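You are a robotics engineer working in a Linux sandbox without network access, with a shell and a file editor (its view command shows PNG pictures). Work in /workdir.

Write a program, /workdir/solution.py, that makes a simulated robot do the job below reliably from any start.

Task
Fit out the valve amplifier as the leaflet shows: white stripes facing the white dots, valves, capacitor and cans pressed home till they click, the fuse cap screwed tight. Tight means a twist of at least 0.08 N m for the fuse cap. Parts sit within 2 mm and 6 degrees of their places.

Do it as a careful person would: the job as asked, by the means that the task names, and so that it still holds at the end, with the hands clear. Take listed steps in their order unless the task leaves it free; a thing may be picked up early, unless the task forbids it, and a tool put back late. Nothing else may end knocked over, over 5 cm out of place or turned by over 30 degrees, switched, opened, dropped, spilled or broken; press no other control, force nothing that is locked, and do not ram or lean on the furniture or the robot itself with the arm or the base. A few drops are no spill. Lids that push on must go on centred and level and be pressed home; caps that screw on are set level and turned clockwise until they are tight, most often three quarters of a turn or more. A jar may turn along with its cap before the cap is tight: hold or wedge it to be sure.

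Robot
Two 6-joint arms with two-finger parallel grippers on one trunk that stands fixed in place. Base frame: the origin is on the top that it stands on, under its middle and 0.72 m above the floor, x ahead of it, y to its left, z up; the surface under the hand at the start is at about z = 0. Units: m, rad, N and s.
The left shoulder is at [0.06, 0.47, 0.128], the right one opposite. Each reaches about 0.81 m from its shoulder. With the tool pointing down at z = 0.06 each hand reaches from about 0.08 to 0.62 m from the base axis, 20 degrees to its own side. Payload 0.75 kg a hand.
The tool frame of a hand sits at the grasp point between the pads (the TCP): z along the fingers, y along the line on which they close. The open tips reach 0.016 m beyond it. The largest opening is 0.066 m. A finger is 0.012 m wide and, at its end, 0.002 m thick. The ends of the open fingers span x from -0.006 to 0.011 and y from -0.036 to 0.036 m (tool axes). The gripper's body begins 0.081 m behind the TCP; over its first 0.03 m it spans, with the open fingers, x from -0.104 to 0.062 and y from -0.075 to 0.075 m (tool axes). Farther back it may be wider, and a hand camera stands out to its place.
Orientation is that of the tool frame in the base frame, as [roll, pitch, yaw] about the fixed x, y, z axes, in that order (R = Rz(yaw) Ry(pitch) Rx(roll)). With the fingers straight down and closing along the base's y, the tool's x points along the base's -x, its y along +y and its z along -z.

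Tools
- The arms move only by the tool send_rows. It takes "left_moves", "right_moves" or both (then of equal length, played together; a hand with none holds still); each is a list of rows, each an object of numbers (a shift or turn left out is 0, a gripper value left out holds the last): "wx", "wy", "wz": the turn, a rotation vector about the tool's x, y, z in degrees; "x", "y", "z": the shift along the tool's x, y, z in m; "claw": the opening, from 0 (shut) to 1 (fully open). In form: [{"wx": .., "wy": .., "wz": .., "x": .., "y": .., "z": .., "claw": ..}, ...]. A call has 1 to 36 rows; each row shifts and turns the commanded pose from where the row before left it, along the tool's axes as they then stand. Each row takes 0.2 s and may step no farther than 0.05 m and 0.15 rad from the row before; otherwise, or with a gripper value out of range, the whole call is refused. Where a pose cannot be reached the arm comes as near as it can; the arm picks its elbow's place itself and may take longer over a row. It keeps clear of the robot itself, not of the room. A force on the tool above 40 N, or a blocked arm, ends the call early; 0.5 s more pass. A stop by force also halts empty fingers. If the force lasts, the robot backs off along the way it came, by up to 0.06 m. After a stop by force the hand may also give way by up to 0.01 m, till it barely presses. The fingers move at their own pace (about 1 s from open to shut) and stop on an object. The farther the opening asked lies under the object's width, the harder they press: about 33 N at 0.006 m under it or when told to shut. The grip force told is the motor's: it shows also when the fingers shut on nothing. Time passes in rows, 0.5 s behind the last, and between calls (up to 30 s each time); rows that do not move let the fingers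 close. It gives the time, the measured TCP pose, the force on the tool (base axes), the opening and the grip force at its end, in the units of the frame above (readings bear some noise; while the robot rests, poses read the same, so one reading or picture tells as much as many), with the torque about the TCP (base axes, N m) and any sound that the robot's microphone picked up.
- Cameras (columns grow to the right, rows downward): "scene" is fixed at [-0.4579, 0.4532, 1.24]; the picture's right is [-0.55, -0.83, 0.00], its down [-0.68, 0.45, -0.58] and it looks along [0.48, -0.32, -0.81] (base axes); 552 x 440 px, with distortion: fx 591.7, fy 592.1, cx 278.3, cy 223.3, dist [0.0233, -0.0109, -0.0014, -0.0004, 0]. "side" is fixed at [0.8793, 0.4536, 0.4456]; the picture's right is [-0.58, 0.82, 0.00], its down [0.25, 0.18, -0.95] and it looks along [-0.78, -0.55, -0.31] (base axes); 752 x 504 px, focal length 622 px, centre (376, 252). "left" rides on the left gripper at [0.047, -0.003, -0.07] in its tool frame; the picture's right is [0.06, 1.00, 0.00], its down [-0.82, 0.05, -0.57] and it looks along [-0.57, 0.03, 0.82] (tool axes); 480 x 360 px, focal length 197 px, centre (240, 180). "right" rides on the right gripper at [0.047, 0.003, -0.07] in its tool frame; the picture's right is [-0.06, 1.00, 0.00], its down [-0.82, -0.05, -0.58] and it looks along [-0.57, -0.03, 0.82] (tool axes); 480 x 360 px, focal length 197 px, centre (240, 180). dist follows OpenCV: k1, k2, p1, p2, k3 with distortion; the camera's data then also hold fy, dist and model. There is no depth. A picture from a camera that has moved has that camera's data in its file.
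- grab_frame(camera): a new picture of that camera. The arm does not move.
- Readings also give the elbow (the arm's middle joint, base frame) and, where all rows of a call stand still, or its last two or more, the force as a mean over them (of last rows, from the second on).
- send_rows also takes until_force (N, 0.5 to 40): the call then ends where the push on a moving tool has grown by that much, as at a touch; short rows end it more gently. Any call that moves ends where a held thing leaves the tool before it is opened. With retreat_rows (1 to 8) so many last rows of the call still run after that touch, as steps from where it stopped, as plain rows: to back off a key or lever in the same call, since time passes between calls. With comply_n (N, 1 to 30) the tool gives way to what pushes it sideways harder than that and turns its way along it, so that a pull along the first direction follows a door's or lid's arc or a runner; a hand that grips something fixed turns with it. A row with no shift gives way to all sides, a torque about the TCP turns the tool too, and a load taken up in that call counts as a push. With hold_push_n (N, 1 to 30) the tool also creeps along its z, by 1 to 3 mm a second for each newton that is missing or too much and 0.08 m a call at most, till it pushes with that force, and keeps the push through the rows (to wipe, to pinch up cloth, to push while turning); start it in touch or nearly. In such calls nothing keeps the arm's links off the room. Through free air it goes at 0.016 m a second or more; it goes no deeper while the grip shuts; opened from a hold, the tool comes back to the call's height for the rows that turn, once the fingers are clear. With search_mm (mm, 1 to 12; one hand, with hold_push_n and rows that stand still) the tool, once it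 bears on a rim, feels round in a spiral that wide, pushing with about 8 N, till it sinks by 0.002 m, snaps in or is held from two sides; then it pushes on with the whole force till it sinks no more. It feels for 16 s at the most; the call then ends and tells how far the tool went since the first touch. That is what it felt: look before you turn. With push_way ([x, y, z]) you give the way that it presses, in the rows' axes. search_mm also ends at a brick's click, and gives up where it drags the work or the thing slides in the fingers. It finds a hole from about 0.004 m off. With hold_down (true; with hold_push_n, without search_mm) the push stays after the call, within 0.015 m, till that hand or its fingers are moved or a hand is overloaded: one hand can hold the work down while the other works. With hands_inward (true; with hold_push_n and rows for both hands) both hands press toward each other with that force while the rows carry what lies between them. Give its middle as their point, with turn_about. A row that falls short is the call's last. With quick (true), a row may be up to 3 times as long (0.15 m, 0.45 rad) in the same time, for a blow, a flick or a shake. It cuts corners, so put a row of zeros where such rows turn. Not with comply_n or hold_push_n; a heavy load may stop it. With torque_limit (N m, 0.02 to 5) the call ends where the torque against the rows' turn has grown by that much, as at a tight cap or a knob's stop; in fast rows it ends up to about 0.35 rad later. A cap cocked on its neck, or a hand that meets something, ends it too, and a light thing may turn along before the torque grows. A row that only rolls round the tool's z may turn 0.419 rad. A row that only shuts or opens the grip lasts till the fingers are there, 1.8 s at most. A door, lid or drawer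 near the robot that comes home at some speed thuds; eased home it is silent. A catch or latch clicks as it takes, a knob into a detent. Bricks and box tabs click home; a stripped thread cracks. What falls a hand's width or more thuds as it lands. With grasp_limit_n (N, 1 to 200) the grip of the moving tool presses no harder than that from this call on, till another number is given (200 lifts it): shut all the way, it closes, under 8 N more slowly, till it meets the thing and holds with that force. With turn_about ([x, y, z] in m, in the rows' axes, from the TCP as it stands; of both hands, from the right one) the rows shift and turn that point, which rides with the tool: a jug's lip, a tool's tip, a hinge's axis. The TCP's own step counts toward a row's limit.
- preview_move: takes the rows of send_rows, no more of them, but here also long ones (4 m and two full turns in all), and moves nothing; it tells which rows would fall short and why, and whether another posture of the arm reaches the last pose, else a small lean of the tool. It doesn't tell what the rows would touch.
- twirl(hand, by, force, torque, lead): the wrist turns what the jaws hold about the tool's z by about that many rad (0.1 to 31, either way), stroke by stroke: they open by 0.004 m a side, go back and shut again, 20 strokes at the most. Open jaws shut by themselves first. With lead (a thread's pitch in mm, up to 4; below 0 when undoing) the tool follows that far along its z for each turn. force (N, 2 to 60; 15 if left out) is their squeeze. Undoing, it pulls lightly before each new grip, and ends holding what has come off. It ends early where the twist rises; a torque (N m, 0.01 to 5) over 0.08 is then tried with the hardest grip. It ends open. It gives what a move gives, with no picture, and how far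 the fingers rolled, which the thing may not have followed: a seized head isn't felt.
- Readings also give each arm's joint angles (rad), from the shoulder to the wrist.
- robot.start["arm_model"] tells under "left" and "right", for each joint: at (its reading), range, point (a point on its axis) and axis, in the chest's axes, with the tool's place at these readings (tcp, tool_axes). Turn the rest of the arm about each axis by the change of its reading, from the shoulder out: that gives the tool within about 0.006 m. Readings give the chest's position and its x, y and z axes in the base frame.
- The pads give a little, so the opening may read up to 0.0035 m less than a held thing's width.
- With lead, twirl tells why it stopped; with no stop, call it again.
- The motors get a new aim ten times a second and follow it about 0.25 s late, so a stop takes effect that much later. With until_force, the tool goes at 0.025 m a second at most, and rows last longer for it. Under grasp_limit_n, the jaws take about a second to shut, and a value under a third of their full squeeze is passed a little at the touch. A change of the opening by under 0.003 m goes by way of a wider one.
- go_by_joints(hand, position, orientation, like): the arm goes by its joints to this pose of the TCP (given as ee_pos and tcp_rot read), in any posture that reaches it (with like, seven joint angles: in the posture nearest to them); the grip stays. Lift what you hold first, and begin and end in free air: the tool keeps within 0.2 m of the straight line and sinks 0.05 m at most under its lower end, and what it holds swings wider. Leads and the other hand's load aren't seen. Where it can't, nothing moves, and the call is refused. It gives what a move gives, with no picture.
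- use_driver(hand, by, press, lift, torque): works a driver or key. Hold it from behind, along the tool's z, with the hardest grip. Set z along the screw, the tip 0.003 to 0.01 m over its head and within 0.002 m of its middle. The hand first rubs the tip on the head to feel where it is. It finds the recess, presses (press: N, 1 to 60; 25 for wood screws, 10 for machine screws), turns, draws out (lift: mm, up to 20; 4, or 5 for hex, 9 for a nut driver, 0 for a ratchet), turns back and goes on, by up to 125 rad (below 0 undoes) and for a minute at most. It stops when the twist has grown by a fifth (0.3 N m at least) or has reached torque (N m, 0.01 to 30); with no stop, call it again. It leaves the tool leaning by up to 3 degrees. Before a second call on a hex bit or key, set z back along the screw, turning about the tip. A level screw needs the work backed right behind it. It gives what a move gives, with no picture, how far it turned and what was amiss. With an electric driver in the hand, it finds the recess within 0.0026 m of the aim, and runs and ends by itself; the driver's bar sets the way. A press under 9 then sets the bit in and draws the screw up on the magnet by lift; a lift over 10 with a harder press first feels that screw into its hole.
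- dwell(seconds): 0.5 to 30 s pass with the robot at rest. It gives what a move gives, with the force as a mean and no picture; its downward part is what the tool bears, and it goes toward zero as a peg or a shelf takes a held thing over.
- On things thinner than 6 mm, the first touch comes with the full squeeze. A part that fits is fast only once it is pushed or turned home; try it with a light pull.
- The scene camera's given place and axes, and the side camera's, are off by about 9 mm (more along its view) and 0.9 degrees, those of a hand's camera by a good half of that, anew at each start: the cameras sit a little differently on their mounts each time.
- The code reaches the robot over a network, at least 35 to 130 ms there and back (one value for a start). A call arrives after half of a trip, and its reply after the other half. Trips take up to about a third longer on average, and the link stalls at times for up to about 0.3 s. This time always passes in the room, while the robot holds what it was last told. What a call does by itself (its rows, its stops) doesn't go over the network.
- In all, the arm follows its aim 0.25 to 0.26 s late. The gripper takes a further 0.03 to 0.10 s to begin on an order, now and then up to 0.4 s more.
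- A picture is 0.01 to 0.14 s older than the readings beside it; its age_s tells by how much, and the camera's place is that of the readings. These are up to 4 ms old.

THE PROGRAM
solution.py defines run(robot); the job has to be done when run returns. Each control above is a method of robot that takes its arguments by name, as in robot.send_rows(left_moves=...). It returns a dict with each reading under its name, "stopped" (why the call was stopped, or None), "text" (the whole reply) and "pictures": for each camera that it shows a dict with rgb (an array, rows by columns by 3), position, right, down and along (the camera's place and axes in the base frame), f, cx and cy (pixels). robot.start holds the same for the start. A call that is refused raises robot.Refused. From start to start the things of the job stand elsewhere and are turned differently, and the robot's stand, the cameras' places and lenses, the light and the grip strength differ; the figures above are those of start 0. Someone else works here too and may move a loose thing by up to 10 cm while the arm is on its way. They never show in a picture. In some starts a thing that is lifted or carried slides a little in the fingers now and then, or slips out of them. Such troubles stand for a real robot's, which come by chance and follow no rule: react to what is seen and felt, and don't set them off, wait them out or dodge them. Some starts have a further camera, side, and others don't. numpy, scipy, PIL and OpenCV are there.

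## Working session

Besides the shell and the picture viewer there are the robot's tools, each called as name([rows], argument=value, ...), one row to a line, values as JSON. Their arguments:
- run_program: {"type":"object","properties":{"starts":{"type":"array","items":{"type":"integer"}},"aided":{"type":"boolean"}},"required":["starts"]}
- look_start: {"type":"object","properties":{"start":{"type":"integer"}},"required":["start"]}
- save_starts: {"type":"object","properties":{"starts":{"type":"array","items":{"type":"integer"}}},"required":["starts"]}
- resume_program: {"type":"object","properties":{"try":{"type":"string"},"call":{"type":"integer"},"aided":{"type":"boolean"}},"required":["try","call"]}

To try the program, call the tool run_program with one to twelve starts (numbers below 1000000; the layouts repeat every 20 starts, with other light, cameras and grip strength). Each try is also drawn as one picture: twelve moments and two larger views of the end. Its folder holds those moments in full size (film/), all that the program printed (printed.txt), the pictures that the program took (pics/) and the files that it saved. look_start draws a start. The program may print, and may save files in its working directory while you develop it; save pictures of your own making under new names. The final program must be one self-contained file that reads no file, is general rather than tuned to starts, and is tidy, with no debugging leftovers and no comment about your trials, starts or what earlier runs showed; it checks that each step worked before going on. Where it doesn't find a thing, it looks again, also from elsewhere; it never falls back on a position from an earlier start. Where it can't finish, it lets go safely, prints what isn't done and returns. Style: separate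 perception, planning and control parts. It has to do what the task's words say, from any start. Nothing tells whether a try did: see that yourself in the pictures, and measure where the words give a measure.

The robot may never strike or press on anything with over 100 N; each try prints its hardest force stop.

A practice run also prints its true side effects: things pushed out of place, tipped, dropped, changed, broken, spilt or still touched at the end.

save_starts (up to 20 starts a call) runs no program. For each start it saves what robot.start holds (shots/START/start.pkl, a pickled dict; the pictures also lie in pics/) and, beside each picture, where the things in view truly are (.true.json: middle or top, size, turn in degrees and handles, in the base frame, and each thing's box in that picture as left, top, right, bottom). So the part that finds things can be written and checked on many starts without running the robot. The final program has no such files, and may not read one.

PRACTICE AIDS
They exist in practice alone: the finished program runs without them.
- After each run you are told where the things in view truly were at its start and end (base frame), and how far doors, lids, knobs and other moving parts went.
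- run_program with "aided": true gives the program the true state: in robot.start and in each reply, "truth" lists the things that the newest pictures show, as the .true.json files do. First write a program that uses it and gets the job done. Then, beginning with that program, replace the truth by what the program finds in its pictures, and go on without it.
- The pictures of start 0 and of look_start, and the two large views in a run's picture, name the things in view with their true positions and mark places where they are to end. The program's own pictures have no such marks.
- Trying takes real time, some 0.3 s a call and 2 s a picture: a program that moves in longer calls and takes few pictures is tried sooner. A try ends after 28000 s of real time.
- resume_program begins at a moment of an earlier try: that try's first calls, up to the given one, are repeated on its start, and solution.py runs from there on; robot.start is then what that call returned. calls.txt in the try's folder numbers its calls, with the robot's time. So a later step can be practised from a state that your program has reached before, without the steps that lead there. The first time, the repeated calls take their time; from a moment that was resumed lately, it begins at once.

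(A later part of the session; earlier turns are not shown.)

run_program(starts=[8,1213,52714,9015], aided=true)

```text
start 8: the program crashed; ended at 6 s after 5 calls; force stops 0; side effects: none; picture: runs/015_start8/film.png
truly, at the start (base frame, m): amplifier chassis middle [0.193, 0.007, 0.058], turned -100.0 degrees; ceramic fuse middle [0.188, 0.256, 0.025], turned -95.0 degrees; rectifier valve middle [0.33, 0.325, 0.059], turned -55.0 degrees; output valve middle [0.323, 0.245, 0.056], turned -150.0 degrees; output valve middle [0.262, 0.33, 0.056], turned -70.0 degrees; smoothing capacitor middle [0.256, 0.251, 0.038], turned -95.0 degrees; fuse cap middle [0.194, 0.336, 0.022], turned -95.0 degrees; preamp valve middle [0.194, -0.236, 0.037], turned -90.0 degrees; preamp valve middle [0.26, -0.236, 0.037], turned -90.0 degrees; preamp valve middle [0.326, -0.236, 0.037], turned -90.0 degrees; screening can middle [0.194, -0.304, 0.041], turned -90.0 degrees; screening can middle [0.26, -0.304, 0.041], turned -90.0 degrees; screening can middle [0.326, -0.304, 0.041], turned -90.0 degrees; small valve board middle [0.26, -0.27, 0.009], turned -90.0 degrees; large valve board middle [0.259, 0.29, 0.012], turned -95.0 degrees; amplifier leaflet middle [0.483, -0.453, 0.133], turned -89.0 degrees
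truly, at the end (base frame, m): amplifier chassis middle [0.193, 0.007, 0.058], turned -100.0 degrees; ceramic fuse middle [0.188, 0.256, 0.025], turned -95.0 degrees; rectifier valve middle [0.33, 0.325, 0.059], turned -55.0 degrees; output valve middle [0.323, 0.245, 0.056], turned -150.0 degrees; output valve middle [0.262, 0.33, 0.056], turned -70.0 degrees; smoothing capacitor middle [0.256, 0.251, 0.038], turned -95.0 degrees; fuse cap middle [0.194, 0.336, 0.022], turned -95.0 degrees; preamp valve middle [0.194, -0.236, 0.037], turned -90.0 degrees; preamp valve middle [0.26, -0.236, 0.037], turned -90.0 degrees; preamp valve middle [0.326, -0.236, 0.037], turned -90.0 degrees; screening can middle [0.194, -0.304, 0.041], turned -90.0 degrees; screening can middle [0.26, -0.304, 0.041], turned -90.0 degrees; screening can middle [0.326, -0.304, 0.041], turned -90.0 degrees; large valve board middle [0.259, 0.29, 0.012], turned -95.0 degrees; small valve board middle [0.26, -0.27, 0.009], turned -90.0 degrees; amplifier leaflet middle [0.483, -0.453, 0.133], turned -89.0 degrees
Traceback (most recent call last):
  File "solution.py", line 1384, in run
    try: plain_run(robot)
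         ~~~~~~~~~^^^^^^^
  File "solution.py", line 1293, in run
    job.work()
    ~~~~~~~~^^
  File "solution.py", line 1266, in work
    self.advance(undone[0])
    ~~~~~~~~~~~~^^^^^^^^^^^
  File "solution.py", line 1229, in advance
    return self.use(hand).survey()
           ~~~~~~~~~~~~~~~~~~~~~^^
  File "solution.py", line 978, in survey
    shots.append((self.arm.grab(), self.arm.opening))
                  ~~~~~~~~~~~~~^^
  File "solution.py", line 1334, in g
    out=f(self,*a,**k); after(self,out,*a,**k); return out
  File "solution.py", line 853, in grab
    self._read(reply)
    ~~~~~~~~~~^^^^^^^
  File "solution.py", line 1334, in g
    out=f(self,*a,**k); after(self,out,*a,**k); return out
  File "solution.py", line 847, in _read
    self.tool = pose(Rotation.from_euler("xyz", value("tcp_rot")).as_matrix(), value("ee_pos"))
                                                ~~~~~^^^^^^^^^^^
  File "solution.py", line 846, in <lambda>
    value = lambda key: np.array(reply[f"{self.name}_{key}"], float)
                                 ~~~~~^^^^^^^^^^^^^^^^^^^^^^
KeyError: 'right_tcp_rot'

start 1213: the program crashed; ended at 7 s after 5 calls; force stops 0; side effects: none; picture: runs/015_start1213/film.png
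truly, at the start (base frame, m): amplifier chassis middle [0.19, 0.007, 0.058], turned -84.0 degrees; ceramic fuse middle [0.175, 0.25, 0.025], turned -90.0 degrees; rectifier valve middle [0.311, 0.33, 0.059], turned -50.0 degrees; output valve middle [0.311, 0.25, 0.056], turned -145.0 degrees; output valve middle [0.243, 0.33, 0.056], turned -65.0 degrees; smoothing capacitor middle [0.243, 0.25, 0.038], turned -90.0 degrees; fuse cap middle [0.175, 0.331, 0.022], turned -90.0 degrees; preamp valve middle [0.196, -0.239, 0.037], turned -96.0 degrees; preamp valve middle [0.261, -0.245, 0.037], turned -96.0 degrees; preamp valve middle [0.327, -0.252, 0.037], turned -96.0 degrees; screening can middle [0.189, -0.307, 0.041], turned -96.0 degrees; screening can middle [0.255, -0.313, 0.041], turned -96.0 degrees; screening can middle [0.32, -0.32, 0.041], turned -96.0 degrees; large valve board middle [0.243, 0.29, 0.012], turned -90.0 degrees; small valve board middle [0.258, -0.279, 0.009], turned -96.0 degrees; amplifier leaflet middle [0.501, -0.46, 0.133], turned -86.0 degrees
truly, at the end (base frame, m): amplifier chassis middle [0.19, 0.007, 0.058], turned -84.0 degrees; ceramic fuse middle [0.175, 0.25, 0.025], turned -90.0 degrees; rectifier valve middle [0.311, 0.33, 0.059], turned -50.0 degrees; output valve middle [0.311, 0.25, 0.056], turned -145.0 degrees; output valve middle [0.243, 0.33, 0.056], turned -65.0 degrees; smoothing capacitor middle [0.243, 0.25, 0.038], turned -90.0 degrees; fuse cap middle [0.175, 0.331, 0.022], turned -90.0 degrees; preamp valve middle [0.196, -0.239, 0.037], turned -96.0 degrees; preamp valve middle [0.261, -0.245, 0.037], turned -96.0 degrees; preamp valve middle [0.327, -0.252, 0.037], turned -96.0 degrees; screening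 can middle [0.189, -0.307, 0.041], turned -96.0 degrees; screening can middle [0.255, -0.313, 0.041], turned -96.0 degrees; screening can middle [0.32, -0.32, 0.041], turned -96.0 degrees; large valve board middle [0.243, 0.29, 0.012], turned -90.0 degrees; small valve board middle [0.258, -0.279, 0.009], turned -96.0 degrees; amplifier leaflet middle [0.501, -0.46, 0.133], turned -86.0 degrees
Traceback (most recent call last):
  File "solution.py", line 1384, in run
    try: plain_run(robot)
         ~~~~~~~~~^^^^^^^
  File "solution.py", line 1293, in run
    job.work()
    ~~~~~~~~^^
  File "solution.py", line 1266, in work
    self.advance(undone[0])
    ~~~~~~~~~~~~^^^^^^^^^^^
  File "solution.py", line 1229, in advance
    return self.use(hand).survey()
           ~~~~~~~~~~~~~~~~~~~~~^^
  File "solution.py", line 978, in survey
    shots.append((self.arm.grab(), self.arm.opening))
                  ~~~~~~~~~~~~~^^
  File "solution.py", line 1334, in g
    out=f(self,*a,**k); after(self,out,*a,**k); return out
  File "solution.py", line 853, in grab
    self._read(reply)
    ~~~~~~~~~~^^^^^^^
  File "solution.py", line 1334, in g
    out=f(self,*a,**k); after(self,out,*a,**k); return out
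  File "solution.py", line 847, in _read
    self.tool = pose(Rotation.from_euler("xyz", value("tcp_rot")).as_matrix(), value("ee_pos"))
                                                ~~~~~^^^^^^^^^^^
  File "solution.py", line 846, in <lambda>
    value = lambda key: np.array(reply[f"{self.name}_{key}"], float)
                                 ~~~~~^^^^^^^^^^^^^^^^^^^^^^
KeyError: 'right_tcp_rot'

start 52714: the program crashed; ended at 6 s after 5 calls; force stops 0; side effects: none; picture: runs/015_start52714/film.png
truly, at the start (base frame, m): amplifier chassis middle [0.234, -0.012, 0.058], turned -87.0 degrees; rectifier valve middle [0.32, 0.313, 0.059], turned -57.0 degrees; output valve middle [0.311, 0.234, 0.056], turned -152.0 degrees; output valve middle [0.253, 0.321, 0.056], turned -72.0 degrees; smoothing capacitor middle [0.243, 0.242, 0.038], turned -97.0 degrees; fuse cap middle [0.185, 0.329, 0.022], turned -97.0 degrees; preamp valve middle [0.199, -0.237, 0.037], turned -90.0 degrees; preamp valve middle [0.265, -0.237, 0.037], turned -90.0 degrees; preamp valve middle [0.331, -0.237, 0.037], turned -90.0 degrees; screening can middle [0.199, -0.305, 0.041], turned -90.0 degrees; screening can middle [0.265, -0.305, 0.041], turned -90.0 degrees; screening can middle [0.331, -0.305, 0.041], turned -90.0 degrees; small valve board middle [0.265, -0.271, 0.009], turned -90.0 degrees; large valve board middle [0.248, 0.282, 0.012], turned -97.0 degrees; amplifier leaflet middle [0.501, -0.425, 0.133], turned -87.0 degrees
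truly, at the end (base frame, m): amplifier chassis middle [0.234, -0.012, 0.058], turned -87.0 degrees; rectifier valve middle [0.32, 0.313, 0.059], turned -57.0 degrees; output valve middle [0.311, 0.234, 0.056], turned -152.0 degrees; output valve middle [0.253, 0.321, 0.056], turned -72.0 degrees; smoothing capacitor middle [0.243, 0.242, 0.038], turned -97.0 degrees; fuse cap middle [0.185, 0.329, 0.022], turned -97.0 degrees; preamp valve middle [0.199, -0.237, 0.037], turned -90.0 degrees; preamp valve middle [0.265, -0.237, 0.037], turned -90.0 degrees; preamp valve middle [0.331, -0.237, 0.037], turned -90.0 degrees; screening can middle [0.199, -0.305, 0.041], turned -90.0 degrees; screening can middle [0.265, -0.305, 0.041], turned -90.0 degrees; screening can middle [0.331, -0.305, 0.041], turned -90.0 degrees; large valve board middle [0.248, 0.282, 0.012], turned -97.0 degrees; small valve board middle [0.265, -0.271, 0.009], turned -90.0 degrees; amplifier leaflet middle [0.501, -0.425, 0.133], turned -87.0 degrees
Traceback (most recent call last):
  File "solution.py", line 1384, in run
    try: plain_run(robot)
         ~~~~~~~~~^^^^^^^
  File "solution.py", line 1293, in run
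    job.work()
    ~~~~~~~~^^
  File "solution.py", line 1266, in work
    self.advance(undone[0])
    ~~~~~~~~~~~~^^^^^^^^^^^
  File "solution.py", line 1229, in advance
    return self.use(hand).survey()
           ~~~~~~~~~~~~~~~~~~~~~^^
  File "solution.py", line 978, in survey
    shots.append((self.arm.grab(), self.arm.opening))
                  ~~~~~~~~~~~~~^^
  File "solution.py", line 1334, in g
    out=f(self,*a,**k); after(self,out,*a,**k); return out
  File "solution.py", line 853, in grab
    self._read(reply)
    ~~~~~~~~~~^^^^^^^
  File "solution.py", line 1334, in g
    out=f(self,*a,**k); after(self,out,*a,**k); return out
  File "solution.py", line 847, in _read
    self.tool = pose(Rotation.from_euler("xyz", value("tcp_rot")).as_matrix(), value("ee_pos"))
                                                ~~~~~^^^^^^^^^^^
  File "solution.py", line 846, in <lambda>
    value = lambda key: np.array(reply[f"{self.name}_{key}"], float)
                                 ~~~~~^^^^^^^^^^^^^^^^^^^^^^
KeyError: 'right_tcp_rot'

start 9015: the program crashed; ended at 6 s after 5 calls; force stops 0; side effects: none; picture: runs/015_start9015/film.png
truly, at the start (base frame, m): amplifier chassis middle [0.227, -0.082, 0.058], turned -89.0 degrees; ceramic fuse middle [0.187, 0.15, 0.025], turned -90.0 degrees; rectifier valve middle [0.323, 0.229, 0.059], turned -50.0 degrees; output valve middle [0.323, 0.149, 0.056], turned -145.0 degrees; output valve middle [0.255, 0.229, 0.056], turned -65.0 degrees; smoothing capacitor middle [0.255, 0.149, 0.038], turned -90.0 degrees; fuse cap middle [0.187, 0.23, 0.022], turned -90.0 degrees; preamp valve middle [0.212, -0.331, 0.037], turned -109.0 degrees; preamp valve middle [0.275, -0.352, 0.037], turned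 -109.0 degrees; preamp valve middle [0.337, -0.373, 0.037], turned -109.0 degrees; screening can middle [0.191, -0.396, 0.041], turned -109.0 degrees; screening can middle [0.253, -0.417, 0.041], turned -109.0 degrees; screening can middle [0.316, -0.438, 0.041], turned -109.0 degrees; small valve board middle [0.264, -0.384, 0.009], turned -109.0 degrees; amplifier leaflet middle [0.53, -0.445, 0.133], turned -92.0 degrees; large valve board middle [0.255, 0.189, 0.012], turned -90.0 degrees
truly, at the end (base frame, m): amplifier chassis middle [0.227, -0.082, 0.058], turned -89.0 degrees; ceramic fuse middle [0.187, 0.15, 0.025], turned -90.0 degrees; rectifier valve middle [0.323, 0.229, 0.059], turned -50.0 degrees; output valve middle [0.323, 0.149, 0.056], turned -145.0 degrees; output valve middle [0.255, 0.229, 0.056], turned -65.0 degrees; smoothing capacitor middle [0.255, 0.149, 0.038], turned -90.0 degrees; fuse cap middle [0.187, 0.23, 0.022], turned -90.0 degrees; preamp valve middle [0.212, -0.331, 0.037], turned -109.0 degrees; preamp valve middle [0.275, -0.352, 0.037], turned -109.0 degrees; preamp valve middle [0.337, -0.373, 0.037], turned -109.0 degrees; screening can middle [0.191, -0.396, 0.041], turned -109.0 degrees; screening can middle [0.253, -0.417, 0.041], turned -109.0 degrees; screening can middle [0.316, -0.438, 0.041], turned -109.0 degrees; large valve board middle [0.255, 0.189, 0.012], turned -90.0 degrees; small valve board middle [0.264, -0.384, 0.009], turned -109.0 degrees; amplifier leaflet middle [0.53, -0.445, 0.133], turned -92.0 degrees
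Traceback (most recent call last):
  File "solution.py", line 1384, in run
    try: plain_run(robot)
         ~~~~~~~~~^^^^^^^
  File "solution.py", line 1293, in run
    job.work()
    ~~~~~~~~^^
  File "solution.py", line 1266, in work
    self.advance(undone[0])
    ~~~~~~~~~~~~^^^^^^^^^^^
  File "solution.py", line 1229, in advance
    return self.use(hand).survey()
           ~~~~~~~~~~~~~~~~~~~~~^^
  File "solution.py", line 978, in survey
    shots.append((self.arm.grab(), self.arm.opening))
                  ~~~~~~~~~~~~~^^
  File "solution.py", line 1334, in g
    out=f(self,*a,**k); after(self,out,*a,**k); return out
  File "solution.py", line 853, in grab
    self._read(reply)
    ~~~~~~~~~~^^^^^^^
  File "solution.py", line 1334, in g
    out=f(self,*a,**k); after(self,out,*a,**k); return out
  File "solution.py", line 847, in _read
    self.tool = pose(Rotation.from_euler("xyz", value("tcp_rot")).as_matrix(), value("ee_pos"))
                                                ~~~~~^^^^^^^^^^^
  File "solution.py", line 846, in <lambda>
    value = lambda key: np.array(reply[f"{self.name}_{key}"], float)
                                 ~~~~~^^^^^^^^^^^^^^^^^^^^^^
KeyError: 'right_tcp_rot'
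```

```bash
cd /workdir && ls && wc -l src/*.py && cat src/60_arm.py
```

```text
a1.py
a2.py
a3.pkl
a3.py
b0.py
b1.pkl
b1.py
b2.py
b3.py
build.sh
core.py
d1.py
dbg.py
dcore.py
edg.py
exp2.py
exp3.py
exp4.py
exp5.py
exp6.py
exp7.py
exp_tail.py
f1.py
f2.py
f3.py
fu.py
geo.py
h1.py
instr.py
kin.py
lv.py
mont.py
pics
plot.py
r1.py
r2.py
runs
s1.py
shots
sm.py
solution.py
src
src_v1
st1.py
st2.py
st3.py
start0
stripes.pkl
t1.py
t2.py
tail.py
v
v1.py
   76 src/10_geometry.py
   97 src/20_shapes.py
  106 src/25_models.py
  165 src/30_picture.py
  284 src/40_scene.py
   99 src/50_plan.py
   93 src/60_arm.py
  250 src/70_hand.py
  120 src/80_job.py
    6 src/90_run.py
 1296 total
# ---------------------------------------------------------------------------
# Control: moving one arm by its readings.
# ---------------------------------------------------------------------------

class Trouble(Exception):
    """A step didn't go as it should."""


class Arm:
    """One arm, its latest readings and the sounds heard while it moved."""

    def __init__(self, robot, name):
        self.robot, self.name = robot, name
        self.workspace = Workspace(robot.start, name)
        self.sounds, self.shut = [], False
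        self._read(robot.start)

    def _read(self, reply):
        value = lambda key: np.array(reply[f"{self.name}_{key}"], float)
        self.tool = pose(Rotation.from_euler("xyz", value("tcp_rot")).as_matrix(), value("ee_pos"))
        self.opening, self.stopped = float(value("gripper_width")), reply.get("stopped")
        self.sounds += re.findall("[a-z]+", str(reply.get("heard", "")))

    def grab(self):
        reply = self.robot.grab_frame(camera=self.name)
        self._read(reply)
        return reply["pictures"][self.name]

    def send(self, rows, **options):
        try:
            self._read(self.robot.send_rows(**{self.name + "_moves": rows}, **options))
        except self.robot.Refused as refusal:
            raise Trouble(f"the {self.name} arm refused a move: {refusal}") from None
        if "claw" in rows[0]:
            self.shut = rows[0]["claw"] == 0

    @staticmethod
    def _rows(start, end, stride):
        """Rows that lead straight from one pose to another."""
        way = to_twist(inverse(start) @ end)
        count = int(np.ceil(max(norm(way[:3]) / stride, norm(way[3:]) / 0.14) - 1e-3))
        poses = [from_twist(way * k) for k in np.linspace(0, 1, count + 1)]
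        steps = [to_twist(inverse(a) @ b) for a, b in zip(poses, poses[1:])]
        return [dict(zip(("x", "y", "z", "wx", "wy", "wz"), np.r_[s[:3], s[3:] / DEG].tolist())) for s in steps]

    def move(self, *targets, stride=0.03, opening=None):
        """Goes from the pose read through the targets, resting a moment at each."""
        path = [self.tool, *targets]
        rows = [row for a, b in zip(path, path[1:]) for row in self._rows(a, b, stride) + [{}]]
        if opening is not None:
            rows[0]["claw"] = min(opening / OPENING, 1.0)
        for k in range(0, len(rows), 36):
            self.send(rows[k:k + 36])
            if self.stopped:
                raise Trouble(self.stopped)

    def settle(self, target, sideways, vertical, tries, stride=0.015):
        """Moves and corrects till the reading is near the target; soft joints stop short at first."""
        for _ in range(tries):
            error = to_twist(inverse(self.tool) @ target)
            level = abs(error[2]) < vertical
            if level and norm(error[:2]) < sideways and norm(error[3:]) < 1.2 * DEG:
                return
            self.move(target @ shift(z=-error[2] * level), stride=stride)

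    def rise(self, target):
        """Goes up after a descent, first taking up the joints' slack, which would swing the tool inward."""
        slack = shift(*self.workspace.outward(self.tool) * 2.5 * MM + (0, 0, 6 * MM))
        self.move(slack @ self.tool, slack @ target, stride=0.012)

    def grip(self, opening):
        self.send([{"claw": min(opening / OPENING, 1.0)}])
        if self.shut:
            self.send([{}])

    def press(self, force):
        """Pushes down till the tool sinks no more."""
        for _ in range(6):
            height = self.tool[2, 3]
            self.send([{}] * 8, hold_push_n=force)
            if height - self.tool[2, 3] < 1 * MM or "snap" in self.sounds:
                return

    def seek(self, force):
        """Pushes down, feeling round for the hole if the load lands on its rim."""
        self.send([{}] * 8, hold_push_n=force, search_mm=4)

    def roll(self, angle, step, **options):
        """Turns the tool about its axis; positive is clockwise from above."""
        count = min(int(np.ceil(abs(angle) / step)), 35)
        self.send([{"wz": angle / count / DEG} for _ in range(count)] + [{}], **options)
```

```bash
cd /workdir && cat src/70_hand.py
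```

```text
# ---------------------------------------------------------------------------
# Control: what a hand can do by sight and touch.
# ---------------------------------------------------------------------------

class Hand:
    """An arm with its camera. Each skill checks its outcome and raises Trouble if that is amiss."""

    STROKE = 75 * DEG  # how far the hand turns to either side when it screws

    def __init__(self, robot, name, chassis, boards):
        self.arm = Arm(robot, name)
        self.eye = Eye(self.arm, robot.start["pictures"][name], [chassis, *boards.values()])
        self.chassis, self.board, self.side = chassis, boards[name], 1 if name == "left" else -1
        self.ready = False
        self.fumbles = 0   # setbacks with the present grasp
        self.searches = 0

    @property
    def load(self):
        return self.eye.parts[0] if self.eye.parts else None

    # Moving about

    def travel(self, end, opening=None):
        self.arm.move(*route(self.eye, self.arm.tool, end), end, opening=None if self.load else opening)

    def rest(self):
        """Makes room for the other hand."""
        self.travel(pointing_down(0.25, 0.3 * self.side, 0.21))

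    def recover(self):
        """Gets clear after a setback, keeping hold of the load if it is still in the fingers."""
        if self.load:
            self.fumbles += 1
            self.arm.grip(0)
            if self.arm.opening < 2 * MM:
                self.load.put(*self.eye.ground(self.arm.tool[:3, 3]), lost=True)
        elif self.arm.shut and self.arm.opening > 2 * MM:
            self.arm.grip(self.arm.opening + 15 * MM)
        if self.arm.tool[2, 3] < 0.19:
            self.arm.rise(shift(z=min(0.07, 0.2 - self.arm.tool[2, 3])) @ self.arm.tool)

    # Looking

    def views(self, x, y, first=0):
        """Looks down on a spot from one pose after another."""
        poses = survey_poses(x, y)
        for where in poses[first % len(poses):] + poses[:first % len(poses)]:
            self.travel(shift(z=30 * MM if self.load else 0) @ where, opening=OPENING)
            yield self.eye.look()

    def survey(self):
        """Calibrates the camera on the fingers, then finds the chassis and this side's board."""
        shots = []
        for where, opening in zip(survey_poses(0.28, 0.28 * self.side), np.array([66, 30, 48, 22, 57]) * MM):
            self.travel(where, opening)
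            self.arm.grip(opening)
            shots.append((self.arm.grab(), self.arm.opening))
            if len(shots) >= 3 and self.eye.calibrate(shots) > 0.55:
                break
        else:
            raise Trouble(f"the {self.arm.name} camera doesn't show the fingers")
        self.find(self.chassis)
        self.find(self.board)
        self.ready = True

    def find(self, fixture):
        """Looks for a fixture unless its place is known: where it was last seen, else on its side."""
        if self.eye.knows(fixture):
            return
        x, y = (0.21, 0.0) if fixture is self.chassis else (0.24, 0.27 * self.side)
        if fixture.pose is not None:
            x, y = fixture.pose[:2, 3]
        if fixture is self.chassis:
            y = y / 2 + 0.06 * self.side
        if not any(self.eye.find(fixture, view) for view in self.views(min(x + 0.05, 0.3), y)):
            raise Trouble(f"the {fixture.name} can't be found")

    def search(self, part):
        """Looks for a lost part around the place where it was last."""
        self.find(part.host)
        x, y = self.eye.where(part)[:2, 3]
        self.searches += 1
        for view in self.views(min(x + 0.03, 0.36), y, self.searches - 1):
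            self.follow(part.host, view)
            if self.eye.spot(part, view):
                return
        raise Trouble(f"the {part.kind.name} can't be found")

    def follow(self, fixture, view):
        if not self.eye.follow(fixture, view):
            raise Trouble(f"the {fixture.name} isn't where it was")
        return view

    def look_at(self, part):
        view = self.follow(part.host, self.eye.look())
        if part.seat:
            return
        if not self.eye.check_standing(part, view):
            part.lost = True
            raise Trouble(f"the {part.kind.name} isn't where it was")
        if part.kind.striped:
            self.eye.check_stripe(part, view)

    def look_at_load(self, seat):
        part, view = self.load, self.follow(seat.host, self.eye.look())
        self.feel(part)
        if self.eye.check_held(part, view):
            if part.kind.striped:
                self.eye.check_stripe(part, view)
        elif seat.hold:
            raise Trouble(f"the {part.kind.name} doesn't sit in the fingers as it did")

    def feel(self, part, slack=0.5):
        """Checks that the fingers' opening suits the part, which may be too narrow by a share of its width."""
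        if not part.kind.width * (1 - slack) - 1.5 * MM < self.arm.opening < part.kind.width + 2 * MM:
            raise Trouble(f"the {part.kind.name} isn't in the fingers")

    # Taking hold

    def over(self, part, height, yaw=0.0):
        """The tool's pose that height above its grasp on a standing part."""
        return self.eye.where(part) @ shift(z=height) @ turn(z=yaw) @ grasp(part.kind)

    def approach(self, part, yaw=0.0):
        """Brings the open fingers round a standing part, with the camera on the side of its stripe."""
        kind, above = part.kind, clearing(part.kind)
        self.find(part.host)
        for side in 0, -45 * DEG, 45 * DEG:
            back = 30 * MM if kind.striped and not part.stripe_seen else 0  # the stripe shows better from afar
            self.travel(self.over(part, above + 18 * MM, yaw + side) @ shift(x=back), kind.width + 18 * MM)
            self.look_at(part)
            if part.stripe_seen or not kind.striped:
                break
        else:  # the stripe is at the back: gripped from the side and stood down again, the valve comes round
            part.place = part.place @ turn(z=80 * DEG)
        self.arm.settle(self.over(part, above, yaw), 3 * MM, 12 * MM, 3, stride=0.03)
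        self.arm.move(self.over(part, 2 * MM, yaw), stride=0.015)

    def close_on(self, part, yaw=0.0):
        self.look_at(part)
        self.arm.settle(self.over(part, 0, yaw), 1.1 * MM, 2 * MM, 5)
        self.arm.grip(0)
        self.feel(part, slack=0.1)

    def pick(self, part):
        self.approach(part)
        self.close_on(part)
        place = inverse(self.arm.tool) @ self.eye.where(part)
        part.put(self.eye, shift(y=-apply(place, (0, 0, part.kind.grip))[1]) @ place)
        part.stripe_seen, self.fumbles = False, 0  # closing fingers may roll a valve
        self.arm.rise(self.arm.tool @ shift(z=-22 * MM))

    def let_go(self, part):
        self.arm.grip(part.kind.width + 15 * MM)
        offset = inverse(self.eye.where(part)) @ self.arm.tool @ inverse(grasp(part.kind))
        self.arm.rise(self.over(part, clearing(part.kind) + 3 * MM, heading(offset)))

    # Fitting

    def seating(self, seat, height):
        """The tool's pose that holds the load that height above a seat."""
        return self.eye.where(seat) @ shift(z=height) @ inverse(self.load.place)

    def offset(self, seat):
        """The load's pose in the frame of a seat."""
        return inverse(self.eye.where(seat)) @ self.eye.where(self.load)

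    def carry(self, seat):
        """Brings the load over a seat, looking before it comes down; to the back row it goes from the front."""
        self.find(seat.host)
        front = 70 * MM if seat.hold and seat.place[1, 3] > 0 else 0
        end = shift(*self.eye.where(seat)[:3, 1] * -front) @ self.seating(seat, seat.gates[0] + 22 * MM)
        self.arm.move(*route(self.eye, self.arm.tool, end))
        self.look_at_load(seat)
        if front:
            self.travel(self.seating(seat, seat.gates[0] + 22 * MM))

    def insert(self, seat):
        """Threads the load through the seat's gates and pushes it home."""
        part = self.load
        for gate in seat.gates:
            self.arm.settle(self.seating(seat, gate + 10 * MM), 2 * MM, 4 * MM, 3)
            self.look_at_load(seat)
            if seat.hold and part.kind.striped and not part.stripe_seen:
                raise Trouble(f"the stripe of the {seat.label} can't be seen")
            self.arm.settle(self.seating(seat, gate + 5 * MM), 1.1 * MM, 3 * MM, 5)
        if seat.hold != "click":
            self.arm.press(seat.push)
        if seat.gates[-1] > 5 * MM and self.offset(seat)[2, 3] > 3 * MM:
            self.arm.seek(seat.push)
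        self.look_at_load(seat)
        offset = self.offset(seat)
        if offset[2, 3] > (3.5 if seat.hold else 8) * MM:
            raise Trouble(f"the {seat.label} doesn't go in")
        if seat.hold == "click":
            if "snap" not in self.arm.sounds:
                self.arm.press(seat.push + 6)
            if "snap" not in self.arm.sounds or "pop" in self.arm.sounds:
                raise Trouble(f"the {seat.label} didn't click home cleanly")
            if part.kind.striped and abs(heading(offset)) > 4 * DEG:
                raise Trouble(f"the stripe of the {seat.label} is off its dot")

    def screw(self, cap):
        """Turns the gripped cap clockwise, stroke by stroke, till two strokes in a row find it tight."""
        yaw = lambda: heading(inverse(self.eye.where(cap)) @ self.arm.tool @ inverse(grasp(CAP)))
        tight = False
        for _ in range(14):
            self.arm.roll(yaw() + self.STROKE, 0.1 if tight else 0.2, torque_limit=0.17 if tight else 0.12, hold_push_n=3)
            stopped = "torque" in (self.arm.stopped or "")
            self.feel(cap, slack=0.1)
            if tight and stopped:
                return
            tight = stopped
            self.arm.grip(CAP.width + 12 * MM)
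            self.arm.roll(yaw() - self.STROKE, 0.4)
            self.close_on(cap, self.STROKE)
        raise Trouble("the fuse cap doesn't get tight")

    def deliver(self, seat):
        """Puts the load into a seat, makes it fast there and lets go."""
        part = self.load
        self.carry(seat)
        self.insert(seat)
        offset = self.offset(seat)
        stray = (0, 0) if seat.hold else offset[:2, 3]
        part.put(seat.host, seat.place @ flat(*stray, heading(offset)))
        if seat.hold in ("click", "thread"):
            part.seat = seat
            if seat.hold == "thread":
                self.screw(part)
            part.fast = True
        self.let_go(part)
        if seat.hold == "bore":
            self.look_at(part)
            part.seat, part.fast = seat, True

    def refasten(self, part):
        """Takes hold of a part in its seat and presses it home or screws it tight."""
        yaw = self.STROKE if part.seat.hold == "thread" else 0.0
        self.approach(part, yaw)
        self.close_on(part, yaw)
        if part.seat.hold == "thread":
            self.screw(part)
        else:
            self.arm.press(part.seat.push + 2)
        part.fast = True
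        self.let_go(part)
```

```bash
cd /workdir && cat src/80_job.py src/90_run.py src/50_plan.py
```

```text
# ---------------------------------------------------------------------------
# The job: the leaflet's steps in their order, taken up again after each setback.
# ---------------------------------------------------------------------------

class Job:
    """Fits out the amplifier."""

    EASY_STRETCH, FULL_STRETCH = 0.96, 0.985
    PATIENCE = 8  # setbacks in a row

    def __init__(self, robot):
        self.chassis = Fixture("chassis", chassis_shape(), DECK)
        boards = {"left": Fixture("large board", large_board_shape(), BOARD, LARGE_BOARD_KIT),
                  "right": Fixture("small board", small_board_shape(), BOARD, SMALL_BOARD_KIT)}
        self.parts = [part for board in boards.values() for part in board.parts]
        self.seats = leaflet(self.chassis)
        self.hands = [Hand(robot, name, self.chassis, boards) for name in ("right", "left")]
        self.active = self.hands[1]

    def undone(self):
        return [seat for seat in self.seats if not any(part.seat is seat and part.fast for part in self.parts)]

    def part_for(self, seat):
        """The part that is in the seat already, else the spare one that has come farthest."""
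        parts = [part for part in self.parts if part.kind is seat.kind and part.seat in (seat, None)]
        return max(parts, key=lambda part: (part.seat is seat, part is self.active.load, part.host is self.chassis))

    def stretch(self, hand, thing):
        return hand.arm.workspace.stretch(hand.eye.where(thing) @ shift(z=clearing(thing.kind)) @ grasp(thing.kind))

    def hands_for(self, thing, limit):
        """The hands that reach a part or a seat, the nearer one first; at least one."""
        nearer, other = sorted(self.hands, key=lambda hand: self.stretch(hand, thing))
        return [nearer, other] if self.stretch(other, thing) < limit else [nearer]

    def waiting_place(self, taker):
        """A free spot for the active hand's load, within easy reach of the hand that is to take it on."""
        eye, load = self.active.eye, self.active.load

        def free(spot):
            at = eye.where(spot)[:2, 3]
            return norm(at) > 0.11 and all(
                norm(eye.where(part)[:2, 3] - at) > part.kind.radius + load.kind.radius + 15 * MM
                for part in self.parts if part is not load and not part.lost)

        return min(waiting_places(load, self.chassis),
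                   key=lambda spot: (not free(spot), max(self.stretch(self.active, spot), self.stretch(taker, spot), 0.93)))

    def use(self, hand):
        if hand is not self.active:
            self.active.rest()
        self.active = hand
        return hand

    def advance(self, seat):
        """Takes the next action on the way to filling a seat."""
        for hand in self.hands:
            if not hand.ready:
                return self.use(hand).survey()
        hand, part, fitters = self.active, self.part_for(seat), self.hands_for(seat, self.EASY_STRETCH)
        if hand.load is part and hand not in fitters:
            hand.deliver(self.waiting_place(fitters[0]))
        elif hand.load is part and hand.fumbles < 2:
            hand.deliver(seat)
        elif hand.load:
            hand.deliver(self.waiting_place(hand))
        elif part.seat:
            self.use(fitters[0]).refasten(part)
        elif part.lost:
            self.use(self.hands_for(part, 0)[0]).search(part)
        else:
            takers = self.hands_for(part, self.FULL_STRETCH)
            self.use(next((hand for hand in takers if hand in fitters), takers[0])).pick(part)

    def heed_sounds(self, seat):
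        """A pop tells that something came loose: the topmost part at that seat has to be pressed again."""
        if any("pop" in hand.arm.sounds for hand in self.hands):
            stack = [part for part in self.parts if part.seat and norm((part.place - seat.place)[:2, 3]) < 10 * MM]
            if stack:
                max(stack, key=lambda part: self.seats.index(part.seat)).fast = False
        for hand in self.hands:
            hand.arm.sounds.clear()

    def work(self):
        setbacks, fewest, shaken = 0, len(self.seats), False
        for _ in range(200):
            undone = self.undone()
            if len(undone) < fewest:
                setbacks, fewest = 0, len(undone)
            if not undone or setbacks >= self.PATIENCE:
                return
            try:
                if shaken:
                    self.active.recover()
                else:
                    self.advance(undone[0])
                shaken = False
            except Trouble as trouble:
                print(f"Setback: {trouble}.")
                setbacks, shaken = setbacks + 1, True
            self.heed_sounds(undone[0])

    def withdraw(self):
        """Stands down whatever is still held and takes the hand clear."""
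        hand = self.active
        for _ in range(3):
            try:
                hand.recover()
                if hand.load:
                    hand.deliver(self.waiting_place(hand))
                return hand.rest()
            except Trouble as trouble:
                print(f"Setback: {trouble}.")
        with contextlib.suppress(Trouble):
            if hand.load:
                hand.arm.press(4)
                hand.arm.grip(hand.arm.opening + 15 * MM)
                hand.arm.rise(shift(z=0.08) @ hand.arm.tool)


def run(robot):
    job = Job(robot)
    job.work()
    job.withdraw()
    undone = [seat.label for seat in job.undone()]
    print("Not fitted: " + ", ".join(undone) + "." if undone else "The amplifier is fitted out.")
# ---------------------------------------------------------------------------
# Planning: the leaflet's steps, grasps, routes and the choice of hand.
# ---------------------------------------------------------------------------

class Seat:
    """A place for a part's foot on a fixture, given in millimetres.

    On its way down the foot has to pass the heights in gates, the last of which is the rim that it
    enters. hold tells what keeps the part there; push is the force that takes it home, in newtons.
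    """

    def __init__(self, label, kind, host, foot, gates, hold=None, push=5):
        self.label, self.kind, self.host, self.hold, self.push = label, kind, host, hold, push
        self.place, self.gates = shift(*np.array(foot) * MM), np.array(gates) * MM


def leaflet(chassis):
    """The seats in the order in which the leaflet fills them."""
    steps = [("rectifier", RECTIFIER, OCTAL_SOCKETS[0], 1, [11], "click", 12),
             ("middle output valve", OUTPUT, OCTAL_SOCKETS[1], 1, [11], "click", 12),
             ("right output valve", OUTPUT, OCTAL_SOCKETS[2], 1, [11], "click", 12),
             ("capacitor", CAPACITOR, RING, 0, [12.3], "click", 16),
             ("fuse", FUSE, FUSE_HOLDER, 0, [20], "bore", 5),
             ("fuse cap", CAP, FUSE_HOLDER, 13, [19, 7], "thread", 5)]
    row = list(zip(("left", "middle", "right"), NOVAL_SOCKETS))
    steps += [(side + " preamp valve", PREAMP, at, 3.3, [7], "click", 12) for side, at in row]
    steps += [(side + " can", CAN, at, 0, [56.5, 10.2], "click", 12) for side, at in row]
    return [Seat(label, kind, chassis, (*at, DECK + z), *rest) for label, kind, at, z, *rest in steps]


def waiting_places(part, chassis):
    """Where a part can be stood: its place on its board, spots on the deck and on the table before it."""
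    board, foot = part.home
    rim = board.shape.top_near(np.array([foot]) * MM, 0) / MM - foot[2]
    spots = [(board, foot, max(rim, 3))]
    spots += [(chassis, spot, 3) for spot in ((-26, -10, DECK), (28, -10, DECK), (-50, -115, 0), (0, -115, 0))]
    return [Seat("waiting " + part.kind.name, part.kind, host, spot, [gate]) for host, spot, gate in spots]


def pointing_down(x, y, z, pitch=0.0):
    return shift(x, y, z) @ turn(y=np.pi + pitch)


def grasp(kind):
    """The tool's pose on a part: from above, with the camera on the stripe's side."""
    centring = 0 if kind is CAP else 2 * MM  # the pads' middle; the cap has to turn about the tool's axis
    return pose(np.array([[0, -1, 0], [-1, 0, 0], [0, 0, -1.0]]), (0, centring, kind.grip + FINGERTIP))


def clearing(kind):
    """How far the hand rises from its grasp till the fingertips are over the part."""
    return kind.height - kind.grip + 14 * MM


def survey_poses(x, y):
    """Poses from which to look for a fixture: over a spot, then from around it."""
    return [pointing_down(x + dx, y + dy, z, 20 * DEG)
            for dx, dy, z in ((0, 0, 0.23), (0, -0.07, 0.25), (0, 0.07, 0.25), (-0.05, 0, 0.21), (0.03, 0, 0.28))]


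class Workspace:
    """How far an arm has to stretch with its tool pointing down."""

    def __init__(self, start, name):
        model = start["arm_model"][name]
        shoulder, elbow, wrist = (np.array(model["point"][k]) for k in (1, 3, 5))
        self.shoulder = shoulder + start["chest position"]
        self.length = norm(elbow - shoulder) + norm(wrist - elbow)
        self.hand = norm(np.array(model["tcp"]) - wrist)

    def stretch(self, tool):
        return norm(tool[:3, 3] + (0, 0, self.hand) - self.shoulder) / self.length

    def outward(self, tool):
        way = (tool[:3, 3] - self.shoulder) * (1, 1, 0)
        return way / norm(way)


def clear_height(eye, start, end):
    """The lowest height of the TCP at which the hand and its load pass over all between two poses."""
    path = np.linspace(start[:3, 3], end[:3, 3], 40)
    bulges = [(55 * MM, FINGERTIP), (75 * MM, FINGERTIP - 45 * MM)]  # radius and depth under the TCP
    bulges += [(part.kind.radius + 14 * MM, part.place[2, 3]) for part in eye.parts]
    height = 0.0
    for fixture, where in eye.layout().items():
        points = apply(inverse(where), path)
        floor = np.max(path[:, 2] - points[:, 2])
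        for radius, depth in bulges:
            tops = [fixture.shape.top_near(points, radius)]
            tops += [part.place[2, 3] + part.kind.height for part in fixture.parts
                     if norm(points[:, :2] - part.place[:2, 3]).min() < radius + part.kind.radius]
            height = max(height, floor + max(tops) + depth)
    return height + 18 * MM


def route(eye, start, end):
    """The ends of a crossing at a clear height: over the start and over the end."""
    height = max(clear_height(eye, start, end), min(start[2, 3], end[2, 3]))
    return [shift(z=max(height - where[2, 3], 0)) @ where for where in (start, end)]
```

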